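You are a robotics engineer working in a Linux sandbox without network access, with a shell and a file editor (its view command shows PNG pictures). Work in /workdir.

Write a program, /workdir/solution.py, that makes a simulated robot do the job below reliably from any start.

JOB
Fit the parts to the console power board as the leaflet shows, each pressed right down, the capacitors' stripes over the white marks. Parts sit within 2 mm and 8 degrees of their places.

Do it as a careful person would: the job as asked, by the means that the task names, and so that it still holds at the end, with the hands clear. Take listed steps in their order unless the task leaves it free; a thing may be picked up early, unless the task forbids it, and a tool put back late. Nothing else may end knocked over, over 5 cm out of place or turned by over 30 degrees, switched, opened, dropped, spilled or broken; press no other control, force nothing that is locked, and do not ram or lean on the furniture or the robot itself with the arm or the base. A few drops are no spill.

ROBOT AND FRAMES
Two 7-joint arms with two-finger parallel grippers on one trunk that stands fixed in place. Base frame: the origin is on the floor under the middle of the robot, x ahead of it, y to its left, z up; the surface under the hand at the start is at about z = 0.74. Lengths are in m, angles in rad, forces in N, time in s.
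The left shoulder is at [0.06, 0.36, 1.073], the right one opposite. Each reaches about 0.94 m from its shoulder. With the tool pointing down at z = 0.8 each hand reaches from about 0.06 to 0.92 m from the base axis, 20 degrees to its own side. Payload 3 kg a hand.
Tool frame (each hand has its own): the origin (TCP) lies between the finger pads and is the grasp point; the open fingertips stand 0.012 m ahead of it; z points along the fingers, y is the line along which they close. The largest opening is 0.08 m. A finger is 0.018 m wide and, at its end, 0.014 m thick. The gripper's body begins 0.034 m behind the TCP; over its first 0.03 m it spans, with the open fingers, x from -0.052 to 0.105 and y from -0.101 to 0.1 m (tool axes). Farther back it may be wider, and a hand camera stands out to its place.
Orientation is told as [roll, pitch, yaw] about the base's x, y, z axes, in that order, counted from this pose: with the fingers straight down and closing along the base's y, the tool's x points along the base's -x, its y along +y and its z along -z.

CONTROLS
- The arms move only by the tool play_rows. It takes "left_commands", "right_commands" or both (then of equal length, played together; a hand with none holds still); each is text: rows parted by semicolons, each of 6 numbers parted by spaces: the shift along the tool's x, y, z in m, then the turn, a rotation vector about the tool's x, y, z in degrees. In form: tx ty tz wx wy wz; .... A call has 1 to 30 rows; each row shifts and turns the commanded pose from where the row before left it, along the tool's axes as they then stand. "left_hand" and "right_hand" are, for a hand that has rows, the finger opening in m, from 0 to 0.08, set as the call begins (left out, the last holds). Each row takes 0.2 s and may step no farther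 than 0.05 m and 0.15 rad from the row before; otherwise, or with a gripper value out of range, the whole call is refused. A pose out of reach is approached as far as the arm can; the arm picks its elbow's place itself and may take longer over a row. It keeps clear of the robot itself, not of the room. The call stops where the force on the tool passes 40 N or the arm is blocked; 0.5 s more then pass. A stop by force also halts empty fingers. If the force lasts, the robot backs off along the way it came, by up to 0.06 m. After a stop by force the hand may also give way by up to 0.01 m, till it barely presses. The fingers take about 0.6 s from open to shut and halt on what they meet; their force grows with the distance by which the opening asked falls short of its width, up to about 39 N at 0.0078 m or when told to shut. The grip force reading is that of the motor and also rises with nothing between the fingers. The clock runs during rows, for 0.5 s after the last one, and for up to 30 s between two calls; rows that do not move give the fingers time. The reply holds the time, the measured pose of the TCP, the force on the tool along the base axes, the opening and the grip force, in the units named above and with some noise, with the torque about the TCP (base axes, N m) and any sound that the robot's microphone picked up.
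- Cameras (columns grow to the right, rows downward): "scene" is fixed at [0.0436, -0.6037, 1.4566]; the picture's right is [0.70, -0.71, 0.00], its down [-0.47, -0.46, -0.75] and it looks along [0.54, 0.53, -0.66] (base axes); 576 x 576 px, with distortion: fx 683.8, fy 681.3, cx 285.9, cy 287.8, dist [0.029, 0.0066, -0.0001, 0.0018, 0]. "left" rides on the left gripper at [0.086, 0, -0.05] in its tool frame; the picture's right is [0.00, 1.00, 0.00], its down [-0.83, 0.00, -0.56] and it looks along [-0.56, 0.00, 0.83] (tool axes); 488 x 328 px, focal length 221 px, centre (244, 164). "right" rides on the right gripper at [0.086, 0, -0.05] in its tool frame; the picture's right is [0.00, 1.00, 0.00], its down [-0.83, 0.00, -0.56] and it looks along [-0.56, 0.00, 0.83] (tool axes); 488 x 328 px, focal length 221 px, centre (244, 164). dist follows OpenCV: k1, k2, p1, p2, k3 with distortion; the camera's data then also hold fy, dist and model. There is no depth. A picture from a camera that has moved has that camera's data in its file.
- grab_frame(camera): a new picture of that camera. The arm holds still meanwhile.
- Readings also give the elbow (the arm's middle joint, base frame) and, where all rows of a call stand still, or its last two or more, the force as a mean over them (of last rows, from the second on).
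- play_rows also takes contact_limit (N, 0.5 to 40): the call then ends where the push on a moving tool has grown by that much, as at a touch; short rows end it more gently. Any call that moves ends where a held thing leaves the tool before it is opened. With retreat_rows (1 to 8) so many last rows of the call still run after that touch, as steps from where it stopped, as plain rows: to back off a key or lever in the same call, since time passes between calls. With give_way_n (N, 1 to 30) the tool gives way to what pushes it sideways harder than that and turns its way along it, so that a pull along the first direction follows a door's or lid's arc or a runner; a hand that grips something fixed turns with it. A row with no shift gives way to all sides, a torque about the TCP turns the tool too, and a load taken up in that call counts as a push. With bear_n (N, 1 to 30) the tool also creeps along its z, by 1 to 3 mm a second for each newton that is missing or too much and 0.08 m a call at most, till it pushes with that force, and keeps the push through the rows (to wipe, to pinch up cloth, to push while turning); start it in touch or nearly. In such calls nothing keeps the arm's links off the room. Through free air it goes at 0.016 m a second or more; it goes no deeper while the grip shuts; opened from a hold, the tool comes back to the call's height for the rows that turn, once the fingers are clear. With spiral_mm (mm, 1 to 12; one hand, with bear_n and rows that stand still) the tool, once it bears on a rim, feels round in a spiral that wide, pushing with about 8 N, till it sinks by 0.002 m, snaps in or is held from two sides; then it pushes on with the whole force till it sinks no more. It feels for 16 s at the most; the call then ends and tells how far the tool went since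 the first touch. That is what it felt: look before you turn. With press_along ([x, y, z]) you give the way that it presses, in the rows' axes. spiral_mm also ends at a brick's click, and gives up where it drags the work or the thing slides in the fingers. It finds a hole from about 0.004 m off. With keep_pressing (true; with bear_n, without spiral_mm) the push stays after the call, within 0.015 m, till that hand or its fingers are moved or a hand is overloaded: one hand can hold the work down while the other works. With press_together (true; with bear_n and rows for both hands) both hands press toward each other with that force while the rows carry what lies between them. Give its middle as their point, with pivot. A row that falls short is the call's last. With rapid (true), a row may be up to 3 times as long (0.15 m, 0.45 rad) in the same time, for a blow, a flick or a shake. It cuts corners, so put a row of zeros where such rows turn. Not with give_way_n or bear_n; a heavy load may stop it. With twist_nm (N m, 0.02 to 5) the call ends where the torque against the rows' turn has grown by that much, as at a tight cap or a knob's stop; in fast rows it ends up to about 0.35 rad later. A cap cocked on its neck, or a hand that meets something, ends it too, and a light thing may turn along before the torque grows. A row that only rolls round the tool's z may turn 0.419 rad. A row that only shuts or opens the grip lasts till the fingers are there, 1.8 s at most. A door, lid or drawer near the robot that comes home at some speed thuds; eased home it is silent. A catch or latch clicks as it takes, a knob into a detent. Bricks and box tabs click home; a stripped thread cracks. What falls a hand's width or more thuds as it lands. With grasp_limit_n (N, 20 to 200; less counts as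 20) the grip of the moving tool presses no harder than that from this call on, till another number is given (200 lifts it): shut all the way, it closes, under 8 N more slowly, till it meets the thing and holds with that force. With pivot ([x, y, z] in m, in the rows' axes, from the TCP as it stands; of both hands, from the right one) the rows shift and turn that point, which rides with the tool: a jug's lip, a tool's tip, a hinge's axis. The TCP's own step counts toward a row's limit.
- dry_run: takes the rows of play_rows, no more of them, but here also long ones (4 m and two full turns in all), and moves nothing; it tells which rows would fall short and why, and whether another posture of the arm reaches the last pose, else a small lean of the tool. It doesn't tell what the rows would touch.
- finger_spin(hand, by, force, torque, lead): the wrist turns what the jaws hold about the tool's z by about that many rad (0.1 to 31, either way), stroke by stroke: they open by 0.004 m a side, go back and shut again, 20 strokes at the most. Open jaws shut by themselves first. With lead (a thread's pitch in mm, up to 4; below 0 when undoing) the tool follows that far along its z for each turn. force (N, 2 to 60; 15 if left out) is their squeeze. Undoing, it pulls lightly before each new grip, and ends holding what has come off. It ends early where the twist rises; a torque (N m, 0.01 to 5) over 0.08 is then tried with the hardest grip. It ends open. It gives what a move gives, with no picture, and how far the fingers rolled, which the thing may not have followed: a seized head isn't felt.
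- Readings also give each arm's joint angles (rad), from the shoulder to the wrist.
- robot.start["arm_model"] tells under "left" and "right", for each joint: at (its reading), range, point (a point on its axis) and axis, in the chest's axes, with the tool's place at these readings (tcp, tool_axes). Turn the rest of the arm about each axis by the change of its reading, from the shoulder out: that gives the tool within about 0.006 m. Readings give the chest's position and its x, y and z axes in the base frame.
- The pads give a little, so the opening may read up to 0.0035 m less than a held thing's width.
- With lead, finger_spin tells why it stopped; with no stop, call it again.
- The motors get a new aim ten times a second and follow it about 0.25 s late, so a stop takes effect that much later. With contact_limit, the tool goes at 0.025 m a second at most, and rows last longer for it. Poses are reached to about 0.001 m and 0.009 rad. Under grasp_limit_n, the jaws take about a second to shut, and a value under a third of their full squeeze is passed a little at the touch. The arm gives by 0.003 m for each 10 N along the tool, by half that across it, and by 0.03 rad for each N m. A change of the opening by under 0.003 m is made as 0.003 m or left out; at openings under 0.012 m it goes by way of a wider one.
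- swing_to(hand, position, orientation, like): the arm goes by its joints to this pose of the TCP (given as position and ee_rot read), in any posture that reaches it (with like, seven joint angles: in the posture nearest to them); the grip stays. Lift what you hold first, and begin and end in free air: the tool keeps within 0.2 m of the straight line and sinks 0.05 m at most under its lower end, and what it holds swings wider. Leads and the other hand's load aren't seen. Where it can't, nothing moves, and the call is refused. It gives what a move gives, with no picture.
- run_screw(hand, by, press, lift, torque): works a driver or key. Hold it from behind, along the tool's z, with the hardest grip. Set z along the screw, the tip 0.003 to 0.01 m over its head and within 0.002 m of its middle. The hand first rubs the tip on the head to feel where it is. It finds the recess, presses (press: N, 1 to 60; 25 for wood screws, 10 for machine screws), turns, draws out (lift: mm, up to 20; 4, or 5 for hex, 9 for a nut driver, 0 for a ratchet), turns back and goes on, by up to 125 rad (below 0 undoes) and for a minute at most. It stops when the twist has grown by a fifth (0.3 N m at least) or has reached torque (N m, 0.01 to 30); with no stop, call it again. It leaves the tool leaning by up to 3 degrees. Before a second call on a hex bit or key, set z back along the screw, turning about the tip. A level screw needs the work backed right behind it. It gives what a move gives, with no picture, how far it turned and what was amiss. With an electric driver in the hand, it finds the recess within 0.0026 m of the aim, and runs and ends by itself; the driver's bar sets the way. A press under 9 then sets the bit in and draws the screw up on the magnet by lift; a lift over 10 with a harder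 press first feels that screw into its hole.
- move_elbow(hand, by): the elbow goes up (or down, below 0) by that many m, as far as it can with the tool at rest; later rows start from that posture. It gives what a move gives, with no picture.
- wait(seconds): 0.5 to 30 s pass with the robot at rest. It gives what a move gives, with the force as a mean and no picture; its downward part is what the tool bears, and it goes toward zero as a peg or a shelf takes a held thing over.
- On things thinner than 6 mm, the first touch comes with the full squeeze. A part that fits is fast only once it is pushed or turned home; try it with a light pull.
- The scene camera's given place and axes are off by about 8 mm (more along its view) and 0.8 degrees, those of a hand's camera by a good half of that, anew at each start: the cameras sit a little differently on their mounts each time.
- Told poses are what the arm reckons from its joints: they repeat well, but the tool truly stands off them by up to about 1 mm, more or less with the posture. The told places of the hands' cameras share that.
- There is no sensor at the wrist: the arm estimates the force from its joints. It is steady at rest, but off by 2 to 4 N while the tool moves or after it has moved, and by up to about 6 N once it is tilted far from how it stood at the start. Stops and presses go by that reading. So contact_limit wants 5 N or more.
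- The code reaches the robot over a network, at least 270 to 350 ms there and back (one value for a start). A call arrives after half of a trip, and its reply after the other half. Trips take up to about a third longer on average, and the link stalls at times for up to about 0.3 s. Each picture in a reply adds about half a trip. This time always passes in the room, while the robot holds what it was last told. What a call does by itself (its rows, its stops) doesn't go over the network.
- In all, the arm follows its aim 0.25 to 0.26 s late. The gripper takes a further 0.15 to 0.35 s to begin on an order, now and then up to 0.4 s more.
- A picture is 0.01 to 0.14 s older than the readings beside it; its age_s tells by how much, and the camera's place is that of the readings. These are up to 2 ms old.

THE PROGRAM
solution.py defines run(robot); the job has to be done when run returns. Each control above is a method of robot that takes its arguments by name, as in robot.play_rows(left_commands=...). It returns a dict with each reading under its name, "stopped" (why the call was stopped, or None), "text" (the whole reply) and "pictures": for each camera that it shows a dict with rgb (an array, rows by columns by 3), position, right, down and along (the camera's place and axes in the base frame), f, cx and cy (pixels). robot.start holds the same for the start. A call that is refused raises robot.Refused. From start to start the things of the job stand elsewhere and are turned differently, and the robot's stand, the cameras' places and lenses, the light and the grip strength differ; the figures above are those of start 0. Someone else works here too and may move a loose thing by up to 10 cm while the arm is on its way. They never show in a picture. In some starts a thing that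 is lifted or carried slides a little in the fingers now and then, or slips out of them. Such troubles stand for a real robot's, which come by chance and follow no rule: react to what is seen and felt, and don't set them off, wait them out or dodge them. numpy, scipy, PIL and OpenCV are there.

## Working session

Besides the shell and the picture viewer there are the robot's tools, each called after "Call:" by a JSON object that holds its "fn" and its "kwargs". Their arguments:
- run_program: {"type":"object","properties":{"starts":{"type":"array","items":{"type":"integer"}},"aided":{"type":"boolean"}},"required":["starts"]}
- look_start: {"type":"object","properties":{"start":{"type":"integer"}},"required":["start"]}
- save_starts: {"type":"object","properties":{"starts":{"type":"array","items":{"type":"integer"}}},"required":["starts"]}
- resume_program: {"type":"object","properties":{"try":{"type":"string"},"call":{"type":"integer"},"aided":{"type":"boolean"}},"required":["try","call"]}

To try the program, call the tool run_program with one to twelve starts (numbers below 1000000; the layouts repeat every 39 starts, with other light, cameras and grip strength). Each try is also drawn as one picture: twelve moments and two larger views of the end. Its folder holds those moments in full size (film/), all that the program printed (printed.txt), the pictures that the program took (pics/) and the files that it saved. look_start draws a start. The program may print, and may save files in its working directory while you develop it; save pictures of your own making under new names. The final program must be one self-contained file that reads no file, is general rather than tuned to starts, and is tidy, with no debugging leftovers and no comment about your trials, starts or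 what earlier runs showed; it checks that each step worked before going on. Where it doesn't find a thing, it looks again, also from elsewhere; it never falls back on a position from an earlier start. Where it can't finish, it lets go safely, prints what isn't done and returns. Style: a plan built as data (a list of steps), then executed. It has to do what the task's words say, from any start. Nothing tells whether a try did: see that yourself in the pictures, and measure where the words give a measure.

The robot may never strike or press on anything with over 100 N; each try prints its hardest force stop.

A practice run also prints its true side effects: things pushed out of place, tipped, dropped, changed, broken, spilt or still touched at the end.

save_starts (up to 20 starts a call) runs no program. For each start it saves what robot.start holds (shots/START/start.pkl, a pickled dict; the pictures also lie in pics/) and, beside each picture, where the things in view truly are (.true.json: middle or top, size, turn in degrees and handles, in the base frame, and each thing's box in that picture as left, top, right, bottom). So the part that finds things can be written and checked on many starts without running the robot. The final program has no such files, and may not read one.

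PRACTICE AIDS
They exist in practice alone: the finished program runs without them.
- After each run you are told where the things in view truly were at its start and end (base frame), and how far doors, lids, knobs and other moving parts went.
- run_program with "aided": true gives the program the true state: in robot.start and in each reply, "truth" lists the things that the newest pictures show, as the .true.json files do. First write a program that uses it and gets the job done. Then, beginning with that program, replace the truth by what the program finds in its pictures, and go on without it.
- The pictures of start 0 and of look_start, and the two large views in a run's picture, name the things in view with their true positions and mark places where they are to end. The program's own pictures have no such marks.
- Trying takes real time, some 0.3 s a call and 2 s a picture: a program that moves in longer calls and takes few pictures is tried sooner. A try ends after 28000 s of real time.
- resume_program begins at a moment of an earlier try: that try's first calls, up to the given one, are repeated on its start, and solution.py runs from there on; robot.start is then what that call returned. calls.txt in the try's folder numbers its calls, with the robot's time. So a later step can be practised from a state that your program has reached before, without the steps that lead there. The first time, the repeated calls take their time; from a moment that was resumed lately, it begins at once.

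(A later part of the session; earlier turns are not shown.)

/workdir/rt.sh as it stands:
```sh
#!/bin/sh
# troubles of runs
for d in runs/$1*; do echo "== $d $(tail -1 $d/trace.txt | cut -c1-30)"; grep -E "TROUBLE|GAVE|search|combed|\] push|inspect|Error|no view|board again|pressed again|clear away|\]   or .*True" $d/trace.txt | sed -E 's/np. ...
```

Call:
{"fn": "run_program", "kwargs": {"starts": [30,31,32,33,34,35,36,38,68,104,106,45], "aided": true}}

```text
start 30: the program ran to its end; ended at 1397 s after 739 calls; force stops 0; side effects: none; picture: runs/023_start30/film.png
truly, at the start (base frame, m): mains connector middle [0.549, 0.261, 0.751], turned 134.0 degrees; disc varistor middle [0.415, 0.13, 0.763], turned -90.0 degrees; film capacitor middle [0.594, -0.298, 0.753], turned 142.0 degrees; copper choke middle [0.387, -0.196, 0.758], turned 85.0 degrees; bridge rectifier middle [0.415, -0.25, 0.763], turned 90.0 degrees; large capacitor middle [0.441, 0.135, 0.759], turned 137.0 degrees; large capacitor middle [0.514, -0.396, 0.759], turned -86.0 degrees; transistor heat sink middle [0.388, -0.052, 0.756], turned 73.0 degrees; transformer middle [0.555, -0.447, 0.755], turned 161.0 degrees; small capacitor middle [0.539, 0.106, 0.756], turned 90.0 degrees; small capacitor middle [0.555, -0.25, 0.766], turned -90.0 degrees; small capacitor middle [0.399, -0.003, 0.756], turned -34.0 degrees; output connector middle [0.517, -0.254, 0.755], turned 9.0 degrees; console power board middle [0.515, -0.09, 0.757], turned -90.0 degrees; green job tray middle [0.475, -0.09, 0.767], turned -90.0 degrees; leaflet middle [0.73, -0.09, 0.873], turned -90.0 degrees
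truly, at the end (base frame, m): mains connector middle [0.481, 0.005, 0.77], turned -90.0 degrees; disc varistor middle [0.519, -0.001, 0.773], turned 90.0 degrees; film capacitor middle [0.555, -0.002, 0.772], turned -90.0 degrees; copper choke middle [0.553, -0.046, 0.775], turned -90.0 degrees; bridge rectifier middle [0.517, -0.047, 0.772], turned -90.0 degrees; large capacitor middle [0.482, -0.075, 0.781], turned -90.0 degrees; large capacitor middle [0.482, -0.037, 0.781], turned -90.0 degrees; transistor heat sink middle [0.56, -0.102, 0.779], turned -90.0 degrees; transformer middle [0.512, -0.117, 0.777], turned -90.0 degrees; small capacitor middle [0.552, -0.158, 0.775], turned -90.0 degrees; small capacitor middle [0.518, -0.159, 0.775], turned -90.0 degrees; small capacitor middle [0.485, -0.159, 0.775], turned -90.0 degrees; output connector middle [0.518, -0.191, 0.769], turned -90.0 degrees; console power board middle [0.516, -0.091, 0.757], turned -90.0 degrees; white parts box inner wall middle [0.422, -0.8, 0.741], turned to 0.0 degrees (shut 90.0, open 0.0)
truly, parts that move: white parts box inner wall turns from 90 (shut) to 0 (open) degrees: 0 at the start, 0 to 0 on the way, 0 at the end

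start 31: the program ran to its end; ended at 1425 s after 729 calls; force stops 0; side effects: none; picture: runs/023_start31/film.png
truly, at the start (base frame, m): mains connector middle [0.583, 0.264, 0.749], turned 100.0 degrees; disc varistor middle [0.465, 0.13, 0.763], turned -90.0 degrees; film capacitor middle [0.605, -0.339, 0.753], turned 57.0 degrees; copper choke middle [0.634, 0.069, 0.758], turned -7.0 degrees; bridge rectifier middle [0.465, -0.25, 0.763], turned 90.0 degrees; large capacitor middle [0.419, 0.143, 0.759], turned 15.0 degrees; large capacitor middle [0.47, -0.373, 0.759], turned -22.0 degrees; transistor heat sink middle [0.415, -0.158, 0.756], turned 137.0 degrees; transformer middle [0.528, -0.4, 0.765], turned -107.0 degrees; small capacitor middle [0.556, 0.151, 0.756], turned 27.0 degrees; small capacitor middle [0.602, -0.279, 0.756], turned -28.0 degrees; small capacitor middle [0.38, -0.001, 0.756], turned -14.0 degrees; output connector middle [0.447, 0.005, 0.755], turned -56.0 degrees; console power board middle [0.565, -0.09, 0.757], turned -90.0 degrees; green job tray middle [0.525, -0.09, 0.767], turned -90.0 degrees; leaflet middle [0.78, -0.09, 0.873], turned -90.0 degrees
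truly, at the end (base frame, m): mains connector middle [0.532, 0.006, 0.77], turned -90.0 degrees; disc varistor middle [0.57, 0.0, 0.773], turned -90.0 degrees; film capacitor middle [0.606, -0.002, 0.772], turned -90.0 degrees; copper choke middle [0.604, -0.046, 0.775], turned -90.0 degrees; bridge rectifier middle [0.568, -0.045, 0.772], turned -90.0 degrees; large capacitor middle [0.532, -0.074, 0.781], turned -90.0 degrees; large capacitor middle [0.532, -0.036, 0.781], turned -90.0 degrees; transistor heat sink middle [0.61, -0.102, 0.779], turned -90.0 degrees; transformer middle [0.562, -0.116, 0.777], turned -90.0 degrees; small capacitor middle [0.535, -0.158, 0.775], turned -90.0 degrees; small capacitor middle [0.602, -0.158, 0.775], turned -90.0 degrees; small capacitor middle [0.568, -0.158, 0.775], turned -90.0 degrees; output connector middle [0.568, -0.19, 0.769], turned -90.0 degrees; white parts box inner wall middle [0.472, -0.8, 0.741], turned to 0.0 degrees (shut 90.0, open 0.0); console power board middle [0.566, -0.09, 0.757], turned -90.0 degrees
truly, parts that move: white parts box inner wall turns from 90 (shut) to 0 (open) degrees: 0 at the start, 0 to 0 on the way, 0 at the end

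start 32: the program ran to its end; ended at 1361 s after 693 calls; force stops 0; side effects: none; picture: runs/023_start32/film.png
truly, at the start (base frame, m): mains connector middle [0.399, 0.029, 0.757], turned -23.0 degrees; disc varistor middle [0.465, 0.23, 0.763], turned -90.0 degrees; film capacitor middle [0.61, -0.292, 0.753], turned -155.0 degrees; copper choke middle [0.417, 0.108, 0.758], turned 166.0 degrees; bridge rectifier middle [0.465, -0.15, 0.763], turned 90.0 degrees; large capacitor middle [0.55, 0.202, 0.759], turned -87.0 degrees; large capacitor middle [0.487, -0.176, 0.759], turned 178.0 degrees; transistor heat sink middle [0.46, 0.331, 0.756], turned -70.0 degrees; transformer middle [0.41, -0.106, 0.765], turned 67.0 degrees; small capacitor middle [0.605, 0.23, 0.766], turned 90.0 degrees; small capacitor middle [0.582, -0.154, 0.757], turned 180.0 degrees; small capacitor middle [0.457, 0.114, 0.756], turned -107.0 degrees; output connector middle [0.507, -0.249, 0.755], turned 50.0 degrees; console power board middle [0.565, 0.01, 0.757], turned -90.0 degrees; green job tray middle [0.525, 0.01, 0.767], turned -90.0 degrees; leaflet middle [0.78, 0.01, 0.873], turned -90.0 degrees
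truly, at the end (base frame, m): mains connector middle [0.528, 0.106, 0.771], turned -89.0 degrees; disc varistor middle [0.566, 0.1, 0.772], turned -89.0 degrees; film capacitor middle [0.602, 0.098, 0.772], turned -89.0 degrees; copper choke middle [0.601, 0.054, 0.775], turned -89.0 degrees; bridge rectifier middle [0.565, 0.054, 0.772], turned -89.0 degrees; large capacitor middle [0.528, 0.064, 0.781], turned -89.0 degrees; large capacitor middle [0.529, 0.026, 0.781], turned -89.0 degrees; transistor heat sink middle [0.607, -0.002, 0.779], turned -89.0 degrees; transformer middle [0.559, -0.016, 0.777], turned -89.0 degrees; small capacitor middle [0.566, -0.058, 0.775], turned -89.0 degrees; small capacitor middle [0.532, -0.058, 0.775], turned -89.0 degrees; small capacitor middle [0.6, -0.058, 0.775], turned -89.0 degrees; output connector middle [0.566, -0.09, 0.769], turned -89.0 degrees; white parts box inner wall middle [0.472, -0.699, 0.741], turned to 0.0 degrees (shut 90.0, open 0.0); white parts box wall top middle [0.472, -0.725, 0.741], turned to -0.0 degrees (shut 90.0, open 0.0); white parts box front wall middle [0.472, -0.751, 0.741], turned to -0.0 degrees (shut 90.0, open 0.0)
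truly, parts that move: white parts box inner wall turns from 90 (shut) to 0 (open) degrees: 0 at the start, 0 to 0 on the way, 0 at the end; white parts box wall top turns from 90 (shut) to 0 (open) degrees: -0 at the start, -0 to -0 on the way, -0 at the end; white parts box front wall turns from 90 (shut) to 0 (open) degrees: -0 at the start, -0 to -0 on the way, -0 at the end

start 33: the program ran to its end; ended at 453 s after 538 calls; force stops 0; side effects: power inlet is still touched; picture: runs/023_start33/film.png
truly, at the start (base frame, m): mains connector middle [0.352, 0.118, 0.757], turned 132.0 degrees; disc varistor middle [0.415, 0.23, 0.763], turned -90.0 degrees; film capacitor middle [0.535, -0.278, 0.753], turned 3.0 degrees; copper choke middle [0.385, -0.065, 0.758], turned 131.0 degrees; bridge rectifier middle [0.415, -0.15, 0.763], turned 90.0 degrees; large capacitor middle [0.499, 0.195, 0.759], turned -105.0 degrees; large capacitor middle [0.465, -0.186, 0.76], turned -97.0 degrees; transistor heat sink middle [0.328, 0.232, 0.756], turned -145.0 degrees; transformer middle [0.628, -0.272, 0.762], turned 36.0 degrees; small capacitor middle [0.579, 0.245, 0.756], turned 1.0 degrees; small capacitor middle [0.555, -0.15, 0.766], turned -90.0 degrees; small capacitor middle [0.38, 0.184, 0.756], turned 14.0 degrees; output connector middle [0.454, -0.305, 0.755], turned -72.0 degrees; leaflet middle [0.732, -0.006, 0.873], turned -89.0 degrees; console power board middle [0.515, 0.01, 0.757], turned -90.0 degrees; green job tray middle [0.475, 0.01, 0.767], turned -90.0 degrees
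truly, at the end (base frame, m): mains connector middle [0.415, 0.003, 0.842], turned -90.0 degrees; disc varistor middle [0.415, 0.23, 0.763], turned -90.0 degrees; copper choke middle [0.385, -0.065, 0.758], turned 131.0 degrees; bridge rectifier middle [0.415, -0.15, 0.763], turned 90.0 degrees; large capacitor middle [0.499, 0.194, 0.759], turned -105.0 degrees; transistor heat sink middle [0.328, 0.232, 0.756], turned -145.0 degrees; transformer middle [0.628, -0.272, 0.762], turned 36.0 degrees; small capacitor middle [0.579, 0.245, 0.756], turned 1.0 degrees; small capacitor middle [0.555, -0.15, 0.766], turned -90.0 degrees; small capacitor middle [0.38, 0.184, 0.756], turned 14.0 degrees; green job tray middle [0.475, 0.01, 0.767], turned -90.0 degrees; console power board middle [0.515, 0.01, 0.757], turned -90.0 degrees; leaflet middle [0.732, -0.006, 0.873], turned -89.0 degrees
Stopped, as the mains connector did not go into J1. Not fitted: J1, C1, RV1, D1, L1, T1, C5, C4, C6, Q1, C2, C3.

start 34: the program ran to its end; ended at 1885 s after 975 calls; force stops 0; side effects: none; picture: runs/023_start34/film.png
truly, at the start (base frame, m): mains connector middle [0.425, 0.112, 0.757], turned 27.0 degrees; disc varistor middle [0.465, 0.23, 0.763], turned -90.0 degrees; film capacitor middle [0.619, -0.243, 0.753], turned 24.0 degrees; copper choke middle [0.649, 0.204, 0.758], turned 20.0 degrees; bridge rectifier middle [0.465, -0.15, 0.763], turned 90.0 degrees; large capacitor middle [0.5, 0.2, 0.759], turned -112.0 degrees; large capacitor middle [0.543, -0.291, 0.759], turned -108.0 degrees; transistor heat sink middle [0.603, 0.333, 0.756], turned -138.0 degrees; transformer middle [0.457, -0.082, 0.765], turned -139.0 degrees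; small capacitor middle [0.584, 0.231, 0.756], turned 180.0 degrees; small capacitor middle [0.637, -0.134, 0.756], turned 61.0 degrees; small capacitor middle [0.438, 0.185, 0.756], turned 147.0 degrees; output connector middle [0.412, -0.254, 0.755], turned 168.0 degrees; console power board middle [0.565, 0.01, 0.757], turned -90.0 degrees; leaflet middle [0.78, 0.01, 0.873], turned -90.0 degrees; green job tray middle [0.525, 0.01, 0.767], turned -90.0 degrees
truly, at the end (base frame, m): mains connector middle [0.53, 0.106, 0.77], turned -90.0 degrees; disc varistor middle [0.568, 0.1, 0.772], turned -90.0 degrees; film capacitor middle [0.604, 0.099, 0.772], turned -90.0 degrees; copper choke middle [0.602, 0.055, 0.775], turned -90.0 degrees; bridge rectifier middle [0.566, 0.054, 0.772], turned -90.0 degrees; large capacitor middle [0.531, 0.026, 0.781], turned -90.0 degrees; large capacitor middle [0.53, 0.064, 0.78], turned -90.0 degrees; transistor heat sink middle [0.609, -0.001, 0.779], turned -90.0 degrees; transformer middle [0.561, -0.016, 0.777], turned -90.0 degrees; small capacitor middle [0.533, -0.058, 0.775], turned -90.0 degrees; small capacitor middle [0.567, -0.058, 0.775], turned -90.0 degrees; small capacitor middle [0.601, -0.057, 0.775], turned -90.0 degrees; output connector middle [0.567, -0.09, 0.769], turned -90.0 degrees; white parts box inner wall middle [0.472, -0.7, 0.741], turned to 0.0 degrees (shut 90.0, open 0.0); white parts box wall top middle [0.472, -0.725, 0.741], turned to -0.0 degrees (shut 90.0, open 0.0); white parts box front wall middle [0.472, -0.751, 0.741], turned to -0.0 degrees (shut 90.0, open 0.0)
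truly, parts that move: white parts box inner wall turns from 90 (shut) to 0 (open) degrees: 0 at the start, 0 to 0 on the way, 0 at the end; white parts box wall top turns from 90 (shut) to 0 (open) degrees: -0 at the start, -0 to -0 on the way, -0 at the end; white parts box front wall turns from 90 (shut) to 0 (open) degrees: -0 at the start, -0 to -0 on the way, -0 at the end

start 35: the program ran to its end; ended at 1384 s after 691 calls; force stops 0; side effects: none; picture: runs/023_start35/film.png
truly, at the start (base frame, m): mains connector middle [0.533, 0.212, 0.757], turned -59.0 degrees; disc varistor middle [0.365, 0.13, 0.763], turned -90.0 degrees; film capacitor middle [0.505, -0.288, 0.756], turned 153.0 degrees; copper choke middle [0.375, 0.17, 0.758], turned -99.0 degrees; bridge rectifier middle [0.365, -0.25, 0.763], turned 90.0 degrees; large capacitor middle [0.415, 0.239, 0.759], turned -135.0 degrees; large capacitor middle [0.469, -0.316, 0.759], turned -16.0 degrees; transistor heat sink middle [0.362, -0.04, 0.756], turned -11.0 degrees; transformer middle [0.533, -0.38, 0.765], turned 68.0 degrees; small capacitor middle [0.528, 0.153, 0.756], turned -81.0 degrees; small capacitor middle [0.505, -0.25, 0.766], turned -90.0 degrees; small capacitor middle [0.354, 0.091, 0.756], turned -90.0 degrees; output connector middle [0.347, -0.19, 0.755], turned 94.0 degrees; leaflet middle [0.68, -0.09, 0.873], turned -90.0 degrees; console power board middle [0.465, -0.09, 0.757], turned -90.0 degrees; green job tray middle [0.425, -0.09, 0.767], turned -90.0 degrees
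truly, at the end (base frame, m): mains connector middle [0.431, 0.006, 0.771], turned -90.0 degrees; disc varistor middle [0.469, 0.0, 0.772], turned -90.0 degrees; film capacitor middle [0.505, -0.002, 0.772], turned -90.0 degrees; copper choke middle [0.503, -0.046, 0.775], turned -90.0 degrees; bridge rectifier middle [0.467, -0.046, 0.772], turned -90.0 degrees; large capacitor middle [0.431, -0.036, 0.781], turned -90.0 degrees; large capacitor middle [0.431, -0.074, 0.781], turned -90.0 degrees; transistor heat sink middle [0.509, -0.102, 0.779], turned -90.0 degrees; transformer middle [0.461, -0.116, 0.777], turned -90.0 degrees; small capacitor middle [0.501, -0.158, 0.775], turned -90.0 degrees; small capacitor middle [0.467, -0.158, 0.775], turned -90.0 degrees; small capacitor middle [0.432, -0.158, 0.775], turned -90.0 degrees; output connector middle [0.467, -0.19, 0.77], turned -90.0 degrees; door lever middle [0.822, 0.612, 1.021], turned to -0.0 degrees (shut 0.0, open 40.0); leaflet middle [0.68, -0.09, 0.873], turned -90.0 degrees; console power board middle [0.465, -0.09, 0.757], turned -90.0 degrees
truly, parts that move: door lever turns from 0 (shut) to 40 (open) degrees: -0 at the start, -0 to -0 on the way, -0 at the end

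start 36: the program ran to its end; ended at 1445 s after 723 calls; force stops 0; side effects: none; picture: runs/023_start36/film.png
truly, at the start (base frame, m): mains connector middle [0.381, 0.232, 0.757], turned 167.0 degrees; disc varistor middle [0.465, 0.18, 0.763], turned -90.0 degrees; film capacitor middle [0.624, -0.351, 0.753], turned 96.0 degrees; copper choke middle [0.448, 0.048, 0.758], turned 124.0 degrees; bridge rectifier middle [0.465, -0.2, 0.763], turned 90.0 degrees; large capacitor middle [0.535, 0.18, 0.771], turned -90.0 degrees; large capacitor middle [0.52, -0.331, 0.759], turned -68.0 degrees; transistor heat sink middle [0.548, 0.263, 0.756], turned 179.0 degrees; transformer middle [0.43, -0.326, 0.765], turned 121.0 degrees; small capacitor middle [0.583, 0.188, 0.757], turned -180.0 degrees; small capacitor middle [0.605, -0.2, 0.766], turned -90.0 degrees; small capacitor middle [0.453, -0.017, 0.756], turned -35.0 degrees; output connector middle [0.404, -0.115, 0.755], turned -171.0 degrees; leaflet middle [0.78, -0.04, 0.873], turned -90.0 degrees; console power board middle [0.565, -0.04, 0.757], turned -90.0 degrees; green job tray middle [0.525, -0.04, 0.767], turned -90.0 degrees
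truly, at the end (base frame, m): mains connector middle [0.531, 0.056, 0.771], turned -90.0 degrees; disc varistor middle [0.569, 0.05, 0.773], turned -90.0 degrees; film capacitor middle [0.605, 0.048, 0.772], turned -90.0 degrees; copper choke middle [0.603, 0.004, 0.775], turned -90.0 degrees; bridge rectifier middle [0.567, 0.004, 0.772], turned -90.0 degrees; large capacitor middle [0.532, 0.014, 0.781], turned -90.0 degrees; large capacitor middle [0.532, -0.024, 0.781], turned -90.0 degrees; transistor heat sink middle [0.61, -0.052, 0.779], turned -90.0 degrees; transformer middle [0.561, -0.066, 0.777], turned -90.0 degrees; small capacitor middle [0.534, -0.108, 0.775], turned -90.0 degrees; small capacitor middle [0.567, -0.108, 0.775], turned -90.0 degrees; small capacitor middle [0.602, -0.108, 0.775], turned -90.0 degrees; output connector middle [0.568, -0.14, 0.769], turned -90.0 degrees; white parts box inner wall middle [0.472, -0.749, 0.741], turned to 0.0 degrees (shut 90.0, open 0.0); white parts box wall top middle [0.472, -0.775, 0.741], turned to -0.0 degrees (shut 90.0, open 0.0); white parts box front wall middle [0.472, -0.801, 0.741], turned to -0.0 degrees (shut 90.0, open 0.0)
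truly, parts that move: white parts box inner wall turns from 90 (shut) to 0 (open) degrees: 0 at the start, 0 to 0 on the way, 0 at the end; white parts box wall top turns from 90 (shut) to 0 (open) degrees: -0 at the start, -0 to -0 on the way, -0 at the end; white parts box front wall turns from 90 (shut) to 0 (open) degrees: -0 at the start, -0 to -0 on the way, -0 at the end

start 38: the program ran to its end; ended at 1154 s after 613 calls; force stops 0; side effects: none; picture: runs/023_start38/film.png
truly, at the start (base frame, m): mains connector middle [0.368, 0.248, 0.757], turned 91.0 degrees; disc varistor middle [0.415, 0.18, 0.763], turned -90.0 degrees; film capacitor middle [0.535, -0.235, 0.753], turned -146.0 degrees; copper choke middle [0.407, -0.1, 0.758], turned -12.0 degrees; bridge rectifier middle [0.415, -0.2, 0.763], turned 90.0 degrees; large capacitor middle [0.434, 0.237, 0.759], turned -1.0 degrees; large capacitor middle [0.485, -0.26, 0.771], turned 0.0 degrees; transistor heat sink middle [0.37, 0.071, 0.756], turned -125.0 degrees; transformer middle [0.354, -0.219, 0.765], turned -119.0 degrees; small capacitor middle [0.572, 0.316, 0.748], turned 113.0 degrees; small capacitor middle [0.555, -0.2, 0.766], turned -90.0 degrees; small capacitor middle [0.415, 0.12, 0.766], turned -180.0 degrees; output connector middle [0.433, -0.316, 0.755], turned -7.0 degrees; leaflet middle [0.73, -0.04, 0.873], turned -90.0 degrees; console power board middle [0.515, -0.04, 0.757], turned -90.0 degrees; green job tray middle [0.475, -0.04, 0.767], turned -90.0 degrees
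truly, at the end (base frame, m): mains connector middle [0.481, 0.056, 0.771], turned -90.0 degrees; disc varistor middle [0.519, 0.05, 0.772], turned -90.0 degrees; film capacitor middle [0.555, 0.048, 0.772], turned -90.0 degrees; copper choke middle [0.553, 0.004, 0.775], turned -90.0 degrees; bridge rectifier middle [0.517, 0.004, 0.772], turned -90.0 degrees; large capacitor middle [0.481, -0.024, 0.781], turned -90.0 degrees; large capacitor middle [0.482, 0.014, 0.781], turned -90.0 degrees; transistor heat sink middle [0.56, -0.052, 0.779], turned -90.0 degrees; transformer middle [0.511, -0.066, 0.777], turned -90.0 degrees; small capacitor middle [0.483, -0.108, 0.775], turned -90.0 degrees; small capacitor middle [0.518, -0.108, 0.775], turned -90.0 degrees; small capacitor middle [0.552, -0.108, 0.775], turned -90.0 degrees; output connector middle [0.518, -0.14, 0.77], turned -90.0 degrees; white parts box inner wall middle [0.422, -0.75, 0.741], turned to 0.0 degrees (shut 90.0, open 0.0); white parts box wall top middle [0.422, -0.775, 0.741], turned to -0.0 degrees (shut 90.0, open 0.0); white parts box left front ear middle [0.531, -0.798, 0.741], turned to -0.0 degrees (shut 90.0, open 0.0)
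truly, parts that move: white parts box inner wall turns from 90 (shut) to 0 (open) degrees: 0 at the start, 0 to 0 on the way, 0 at the end; white parts box wall top turns from 90 (shut) to 0 (open) degrees: -0 at the start, -0 to -0 on the way, -0 at the end; white parts box left front ear turns from 90 (shut) to 0 (open) degrees: -0 at the start, -0 to -0 on the way, -0 at the end

start 68: the program ran to its end; ended at 1701 s after 696 calls; force stops 0; side effects: none; picture: runs/023_start68/film.png
truly, at the start (base frame, m): mains connector middle [0.337, 0.109, 0.757], turned -62.0 degrees; disc varistor middle [0.365, 0.23, 0.763], turned -90.0 degrees; film capacitor middle [0.507, -0.284, 0.753], turned -139.0 degrees; copper choke middle [0.438, 0.276, 0.758], turned -122.0 degrees; bridge rectifier middle [0.365, -0.15, 0.763], turned 90.0 degrees; large capacitor middle [0.393, 0.261, 0.759], turned 11.0 degrees; large capacitor middle [0.451, -0.292, 0.759], turned -51.0 degrees; transistor heat sink middle [0.338, -0.035, 0.756], turned 44.0 degrees; transformer middle [0.47, -0.193, 0.766], turned 13.0 degrees; small capacitor middle [0.514, 0.266, 0.756], turned 90.0 degrees; small capacitor middle [0.562, -0.172, 0.756], turned 10.0 degrees; small capacitor middle [0.349, 0.069, 0.756], turned -59.0 degrees; output connector middle [0.574, -0.246, 0.755], turned -9.0 degrees; leaflet middle [0.68, 0.01, 0.873], turned -90.0 degrees; console power board middle [0.465, 0.01, 0.757], turned -90.0 degrees; green job tray middle [0.425, 0.01, 0.767], turned -90.0 degrees
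truly, at the end (base frame, m): mains connector middle [0.432, 0.106, 0.771], turned -90.0 degrees; disc varistor middle [0.47, 0.1, 0.773], turned -90.0 degrees; film capacitor middle [0.506, 0.098, 0.772], turned -90.0 degrees; copper choke middle [0.503, 0.054, 0.775], turned -90.0 degrees; bridge rectifier middle [0.467, 0.054, 0.772], turned -90.0 degrees; large capacitor middle [0.393, 0.261, 0.759], turned 11.0 degrees; large capacitor middle [0.478, -0.263, 0.759], turned -44.0 degrees; transistor heat sink middle [0.338, -0.035, 0.756], turned 44.0 degrees; transformer middle [0.461, -0.016, 0.777], turned -90.0 degrees; small capacitor middle [0.501, -0.058, 0.775], turned -90.0 degrees; small capacitor middle [0.592, -0.211, 0.748], turned 59.0 degrees; small capacitor middle [0.467, -0.058, 0.775], turned -90.0 degrees; output connector middle [0.467, -0.09, 0.769], turned -90.0 degrees; white parts box inner wall middle [0.372, -0.7, 0.741], turned to 0.0 degrees (shut 90.0, open 0.0); white parts box left front ear middle [0.481, -0.748, 0.741], turned to -0.0 degrees (shut 90.0, open 0.0); white parts box wall top middle [0.372, -0.725, 0.741], turned to -0.0 degrees (shut 90.0, open 0.0)
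truly, parts that move: white parts box inner wall turns from 90 (shut) to 0 (open) degrees: 0 at the start, 0 to 0 on the way, 0 at the end; white parts box left front ear turns from 90 (shut) to 0 (open) degrees: -0 at the start, -0 to -0 on the way, -0 at the end; white parts box wall top turns from 90 (shut) to 0 (open) degrees: -0 at the start, -0 to -0 on the way, -0 at the end
Stopped, as the small capacitor did not go into C6. Not fitted: C6, Q1, C2, C3.

start 104: the program ran to its end; ended at 1500 s after 754 calls; force stops 0; side effects: none; picture: runs/023_start104/film.png
truly, at the start (base frame, m): mains connector middle [0.507, 0.167, 0.757], turned -53.0 degrees; disc varistor middle [0.565, 0.23, 0.763], turned -90.0 degrees; film capacitor middle [0.758, -0.273, 0.753], turned 25.0 degrees; copper choke middle [0.744, 0.195, 0.758], turned -22.0 degrees; bridge rectifier middle [0.565, -0.15, 0.763], turned 90.0 degrees; large capacitor middle [0.599, 0.25, 0.759], turned -169.0 degrees; large capacitor middle [0.609, -0.212, 0.759], turned 0.0 degrees; transistor heat sink middle [0.63, 0.329, 0.756], turned -106.0 degrees; transformer middle [0.501, -0.264, 0.765], turned 139.0 degrees; small capacitor middle [0.685, 0.25, 0.756], turned -86.0 degrees; small capacitor middle [0.699, -0.188, 0.756], turned -120.0 degrees; small capacitor middle [0.521, 0.086, 0.756], turned -41.0 degrees; output connector middle [0.719, -0.246, 0.755], turned 167.0 degrees; console power board middle [0.665, 0.01, 0.757], turned -90.0 degrees; green job tray middle [0.625, 0.01, 0.767], turned -90.0 degrees; leaflet middle [0.88, 0.01, 0.873], turned -90.0 degrees
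truly, at the end (base frame, m): mains connector middle [0.632, 0.107, 0.771], turned -90.0 degrees; disc varistor middle [0.67, 0.101, 0.773], turned 90.0 degrees; film capacitor middle [0.706, 0.098, 0.772], turned -90.0 degrees; copper choke middle [0.704, 0.055, 0.775], turned -90.0 degrees; bridge rectifier middle [0.668, 0.055, 0.772], turned -90.0 degrees; large capacitor middle [0.631, 0.065, 0.781], turned -90.0 degrees; large capacitor middle [0.632, 0.027, 0.781], turned -90.0 degrees; transistor heat sink middle [0.71, -0.001, 0.779], turned -90.0 degrees; transformer middle [0.661, -0.015, 0.777], turned -90.0 degrees; small capacitor middle [0.702, -0.057, 0.775], turned -90.0 degrees; small capacitor middle [0.633, -0.057, 0.775], turned -90.0 degrees; small capacitor middle [0.667, -0.057, 0.775], turned -90.0 degrees; output connector middle [0.667, -0.089, 0.77], turned -90.0 degrees; white parts box inner wall middle [0.572, -0.699, 0.741], turned to 0.0 degrees (shut 90.0, open 0.0); white parts box wall top middle [0.572, -0.725, 0.741], turned to -0.0 degrees (shut 90.0, open 0.0); white parts box right front ear middle [0.463, -0.748, 0.741], turned to -0.0 degrees (shut 90.0, open 0.0)
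truly, parts that move: white parts box inner wall turns from 90 (shut) to 0 (open) degrees: 0 at the start, 0 to 0 on the way, 0 at the end; white parts box wall top turns from 90 (shut) to 0 (open) degrees: -0 at the start, -0 to -0 on the way, -0 at the end; white parts box right front ear turns from 90 (shut) to 0 (open) degrees: -0 at the start, -0 to -0 on the way, -0 at the end

start 106: the program ran to its end; ended at 1186 s after 645 calls; force stops 0; side effects: none; picture: runs/023_start106/film.png
truly, at the start (base frame, m): mains connector middle [0.55, 0.228, 0.757], turned 174.0 degrees; disc varistor middle [0.365, 0.23, 0.763], turned -90.0 degrees; film capacitor middle [0.505, -0.21, 0.763], turned 0.0 degrees; copper choke middle [0.33, -0.036, 0.758], turned 150.0 degrees; bridge rectifier middle [0.365, -0.15, 0.763], turned 90.0 degrees; large capacitor middle [0.418, 0.301, 0.759], turned 70.0 degrees; large capacitor middle [0.347, -0.237, 0.759], turned 40.0 degrees; transistor heat sink middle [0.343, 0.142, 0.756], turned 56.0 degrees; transformer middle [0.304, -0.123, 0.765], turned -161.0 degrees; small capacitor middle [0.596, 0.257, 0.748], turned -29.0 degrees; small capacitor middle [0.513, -0.183, 0.756], turned -20.0 degrees; small capacitor middle [0.32, 0.207, 0.756], turned -56.0 degrees; output connector middle [0.325, -0.183, 0.755], turned 64.0 degrees; leaflet middle [0.68, 0.01, 0.873], turned -90.0 degrees; console power board middle [0.465, 0.01, 0.757], turned -90.0 degrees; green job tray middle [0.425, 0.01, 0.767], turned -90.0 degrees
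truly, at the end (base frame, m): mains connector middle [0.43, 0.107, 0.771], turned -90.0 degrees; disc varistor middle [0.468, 0.101, 0.772], turned -90.0 degrees; film capacitor middle [0.504, 0.099, 0.772], turned -90.0 degrees; copper choke middle [0.502, 0.055, 0.775], turned -90.0 degrees; bridge rectifier middle [0.466, 0.055, 0.772], turned -90.0 degrees; large capacitor middle [0.43, 0.065, 0.781], turned -90.0 degrees; large capacitor middle [0.43, 0.027, 0.781], turned -90.0 degrees; transistor heat sink middle [0.508, -0.001, 0.779], turned -90.0 degrees; transformer middle [0.46, -0.015, 0.777], turned -90.0 degrees; small capacitor middle [0.432, -0.057, 0.775], turned -90.0 degrees; small capacitor middle [0.5, -0.057, 0.775], turned -90.0 degrees; small capacitor middle [0.465, -0.057, 0.775], turned -90.0 degrees; output connector middle [0.466, -0.089, 0.77], turned -90.0 degrees; white parts box inner wall middle [0.372, -0.7, 0.741], turned to 0.0 degrees (shut 90.0, open 0.0); white parts box left front ear middle [0.481, -0.748, 0.741], turned to -0.0 degrees (shut 90.0, open 0.0); white parts box wall top middle [0.372, -0.725, 0.741], turned to -0.0 degrees (shut 90.0, open 0.0)
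truly, parts that move: white parts box inner wall turns from 90 (shut) to 0 (open) degrees: 0 at the start, 0 to 0 on the way, 0 at the end; white parts box left front ear turns from 90 (shut) to 0 (open) degrees: -0 at the start, -0 to -0 on the way, -0 at the end; white parts box wall top turns from 90 (shut) to 0 (open) degrees: -0 at the start, -0 to -0 on the way, -0 at the end

start 45: the program ran to its end; ended at 1270 s after 659 calls; force stops 0; side effects: none; picture: runs/023_start45/film.png
truly, at the start (base frame, m): mains connector middle [0.593, 0.309, 0.757], turned 64.0 degrees; disc varistor middle [0.565, 0.23, 0.763], turned -90.0 degrees; film capacitor middle [0.749, -0.188, 0.753], turned -83.0 degrees; copper choke middle [0.483, 0.275, 0.758], turned 6.0 degrees; bridge rectifier middle [0.565, -0.15, 0.763], turned 90.0 degrees; large capacitor middle [0.635, 0.23, 0.771], turned -90.0 degrees; large capacitor middle [0.642, -0.298, 0.759], turned -132.0 degrees; transistor heat sink middle [0.714, 0.337, 0.756], turned -112.0 degrees; transformer middle [0.513, 0.112, 0.765], turned 165.0 degrees; small capacitor middle [0.705, 0.23, 0.766], turned 90.0 degrees; small capacitor middle [0.705, -0.15, 0.766], turned -90.0 degrees; small capacitor middle [0.458, 0.114, 0.748], turned 170.0 degrees; output connector middle [0.52, -0.182, 0.755], turned -120.0 degrees; console power board middle [0.665, 0.01, 0.757], turned -90.0 degrees; green job tray middle [0.625, 0.01, 0.767], turned -90.0 degrees; leaflet middle [0.88, 0.01, 0.873], turned -90.0 degrees
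truly, at the end (base frame, m): mains connector middle [0.631, 0.106, 0.77], turned -90.0 degrees; disc varistor middle [0.669, 0.1, 0.772], turned -90.0 degrees; film capacitor middle [0.705, 0.098, 0.772], turned -90.0 degrees; copper choke middle [0.703, 0.054, 0.775], turned -90.0 degrees; bridge rectifier middle [0.667, 0.054, 0.772], turned -90.0 degrees; large capacitor middle [0.631, 0.064, 0.78], turned -90.0 degrees; large capacitor middle [0.631, 0.026, 0.781], turned -90.0 degrees; transistor heat sink middle [0.709, -0.002, 0.779], turned -90.0 degrees; transformer middle [0.661, -0.016, 0.777], turned -90.0 degrees; small capacitor middle [0.702, -0.058, 0.775], turned -90.0 degrees; small capacitor middle [0.668, -0.058, 0.775], turned -90.0 degrees; small capacitor middle [0.633, -0.058, 0.775], turned -90.0 degrees; output connector middle [0.667, -0.09, 0.77], turned -90.0 degrees; white parts box inner wall middle [0.572, -0.699, 0.741], turned to 0.0 degrees (shut 90.0, open 0.0); white parts box wall top middle [0.572, -0.725, 0.741], turned to -0.0 degrees (shut 90.0, open 0.0); white parts box right front ear middle [0.463, -0.748, 0.741], turned to -0.0 degrees (shut 90.0, open 0.0)
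truly, parts that move: white parts box inner wall turns from 90 (shut) to 0 (open) degrees: 0 at the start, 0 to 0 on the way, 0 at the end; white parts box wall top turns from 90 (shut) to 0 (open) degrees: -0 at the start, -0 to -0 on the way, -0 at the end; white parts box front wall turns from 90 (shut) to 0 (open) degrees: -0 at the start, -0 to -0 on the way, -0 at the end; white parts box right front ear turns from 90 (shut) to 0 (open) degrees: -0 at the start, -0 to -0 on the way, -0 at the end
```

```bash
cd /workdir && ./rt.sh 023 120 22
```

```text
== runs/023_start104 [754 1500s cpu200] end
[291] or 9.5 (True, ((-9e-15), ([-0., -0., 0.])), (0), (0))
[291] push left [-18.29 8.1 0. ] ((-23), ([-0.11, -0.24, 0. ])) 0.0 False
[507] push right [-17.42 9.83 0. ] ((150), ([ 0., -0., 0.])) 0.0 False
[650] TROUBLE the part is not where it was
[699] pressed again [-0.56 3.51 -0.79] [-9.7 -7.7 29.2]
[702] TROUBLE the right arm fell short of its goal
== runs/023_start106 [645 1186s cpu149] end
[450] push left [32.33 56.39 0. ] ((-29), ([ 0., -0., 0.])) 0.08 False
== runs/023_start30 [739 1397s cpu183] end
[414] TROUBLE the part is not where it was
[545] TROUBLE the part sits otherwise in the fingers than was planned
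[672] TROUBLE the part slipped out of the left hand
[672] search round large capacitor [496.27 116.39 747.87]
== runs/023_start31 [729 1425s cpu201] end
[302] or 9.4 (True, ((4e-15), ([-0., 0., 0.])), (0), (0))
[571] pressed again [ 1.69 1.15 -4.25] [-5.5 -5.1 30.7]
[573] TROUBLE the right arm fell short of its goal
== runs/023_start32 [693 1361s cpu167] end
[339] TROUBLE the part is not where it was
== runs/023_start33 [538 248s cpu141] end
[166] TROUBLE no clear way for the right hand
[166] inspect [ 0. -60. 120.] 4
[178] TROUBLE no clear way for the right hand
[178] inspect [ 0. -60. 120.] 4
[190] TROUBLE no clear way for the right hand
[190] inspect [ 0. -60. 120.] 4
[202] TROUBLE no clear way for the right hand
[538] GAVE UP the mains connector did not go into J1
== runs/023_start34 [975 1885s cpu274] end
[232] TROUBLE the part has slid in the fingers
[232] inspect [ 0. -60. 120.] 4
[239] TROUBLE the part slipped out of the right hand
[239] search round film capacitor [464.34 0.29 748.42]
[287] TROUBLE the pins did not find their holes
[287] inspect [ 0. -60. 120.] 4
[298] TROUBLE the part sits otherwise in the fingers than was planned
[433] or 9.3 (True, ((15), ([ 0.07, -0.25, 0. ])), (0), (0))
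[433] push left [-6.75 18.83 0. ] ((19), ([ 0.09, -0.25, 0. ])) 0.0 False
[541] TROUBLE the part slipped out of the right hand
[541] search round small capacitor [442.84 -3.71 748.42]
[609] push left [-10.86 -16.79 0. ] ((-32), ([ 0., -0., 0.])) 0.08 False
[656] TROUBLE the part slipped out of the right hand
[656] search round small capacitor [514.64 146.99 748.42]
[721] push left [ -0.32 -35. 0. ] ((-90), ([ 0., -0., 0.])) 0.0 False
[953] TROUBLE the part has slid in the fingers
[953] inspect [185. 40. 120.] 5
== runs/023_start35 [691 1384s cpu178] end
[132] or 9.0 (True, ((1e-14), ([ 0., -0., 0.])), (0), (0))
[132] push left [22.06 76.9 0. ] ((73), ([ 0., -0., 0.])) 0.0 False
== runs/023_start36 [723 1444s cpu175] end
[352] TROUBLE the pins did not find their holes
[352] inspect [ 0. -60. 120.] 4
[447] TROUBLE the part slipped out of the right hand
[447] search round small capacitor [ 575.37 -185.02 747.91]
[511] TROUBLE the part has moved
== runs/023_start38 [613 1154s cpu185] end
[270] TROUBLE the part is not where it was
== runs/023_start45 [659 1270s cpu167] end
[519] TROUBLE the part sits otherwise in the fingers than was planned
== runs/023_start68 [696 1701s cpu471] end
[481] or 7.8 (True, ((15), ([ 0.07, -0.25, 0. ])), (0), (0))
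[481] push right [ 9.5 -64.3 0. ] ((8), ([ 0.04, -0.26, 0. ])) 0.0 False
[497] TROUBLE the part is not where it was
[504] TROUBLE the small capacitor cannot be got at
[696] GAVE UP the small capacitor did not go into C6
```

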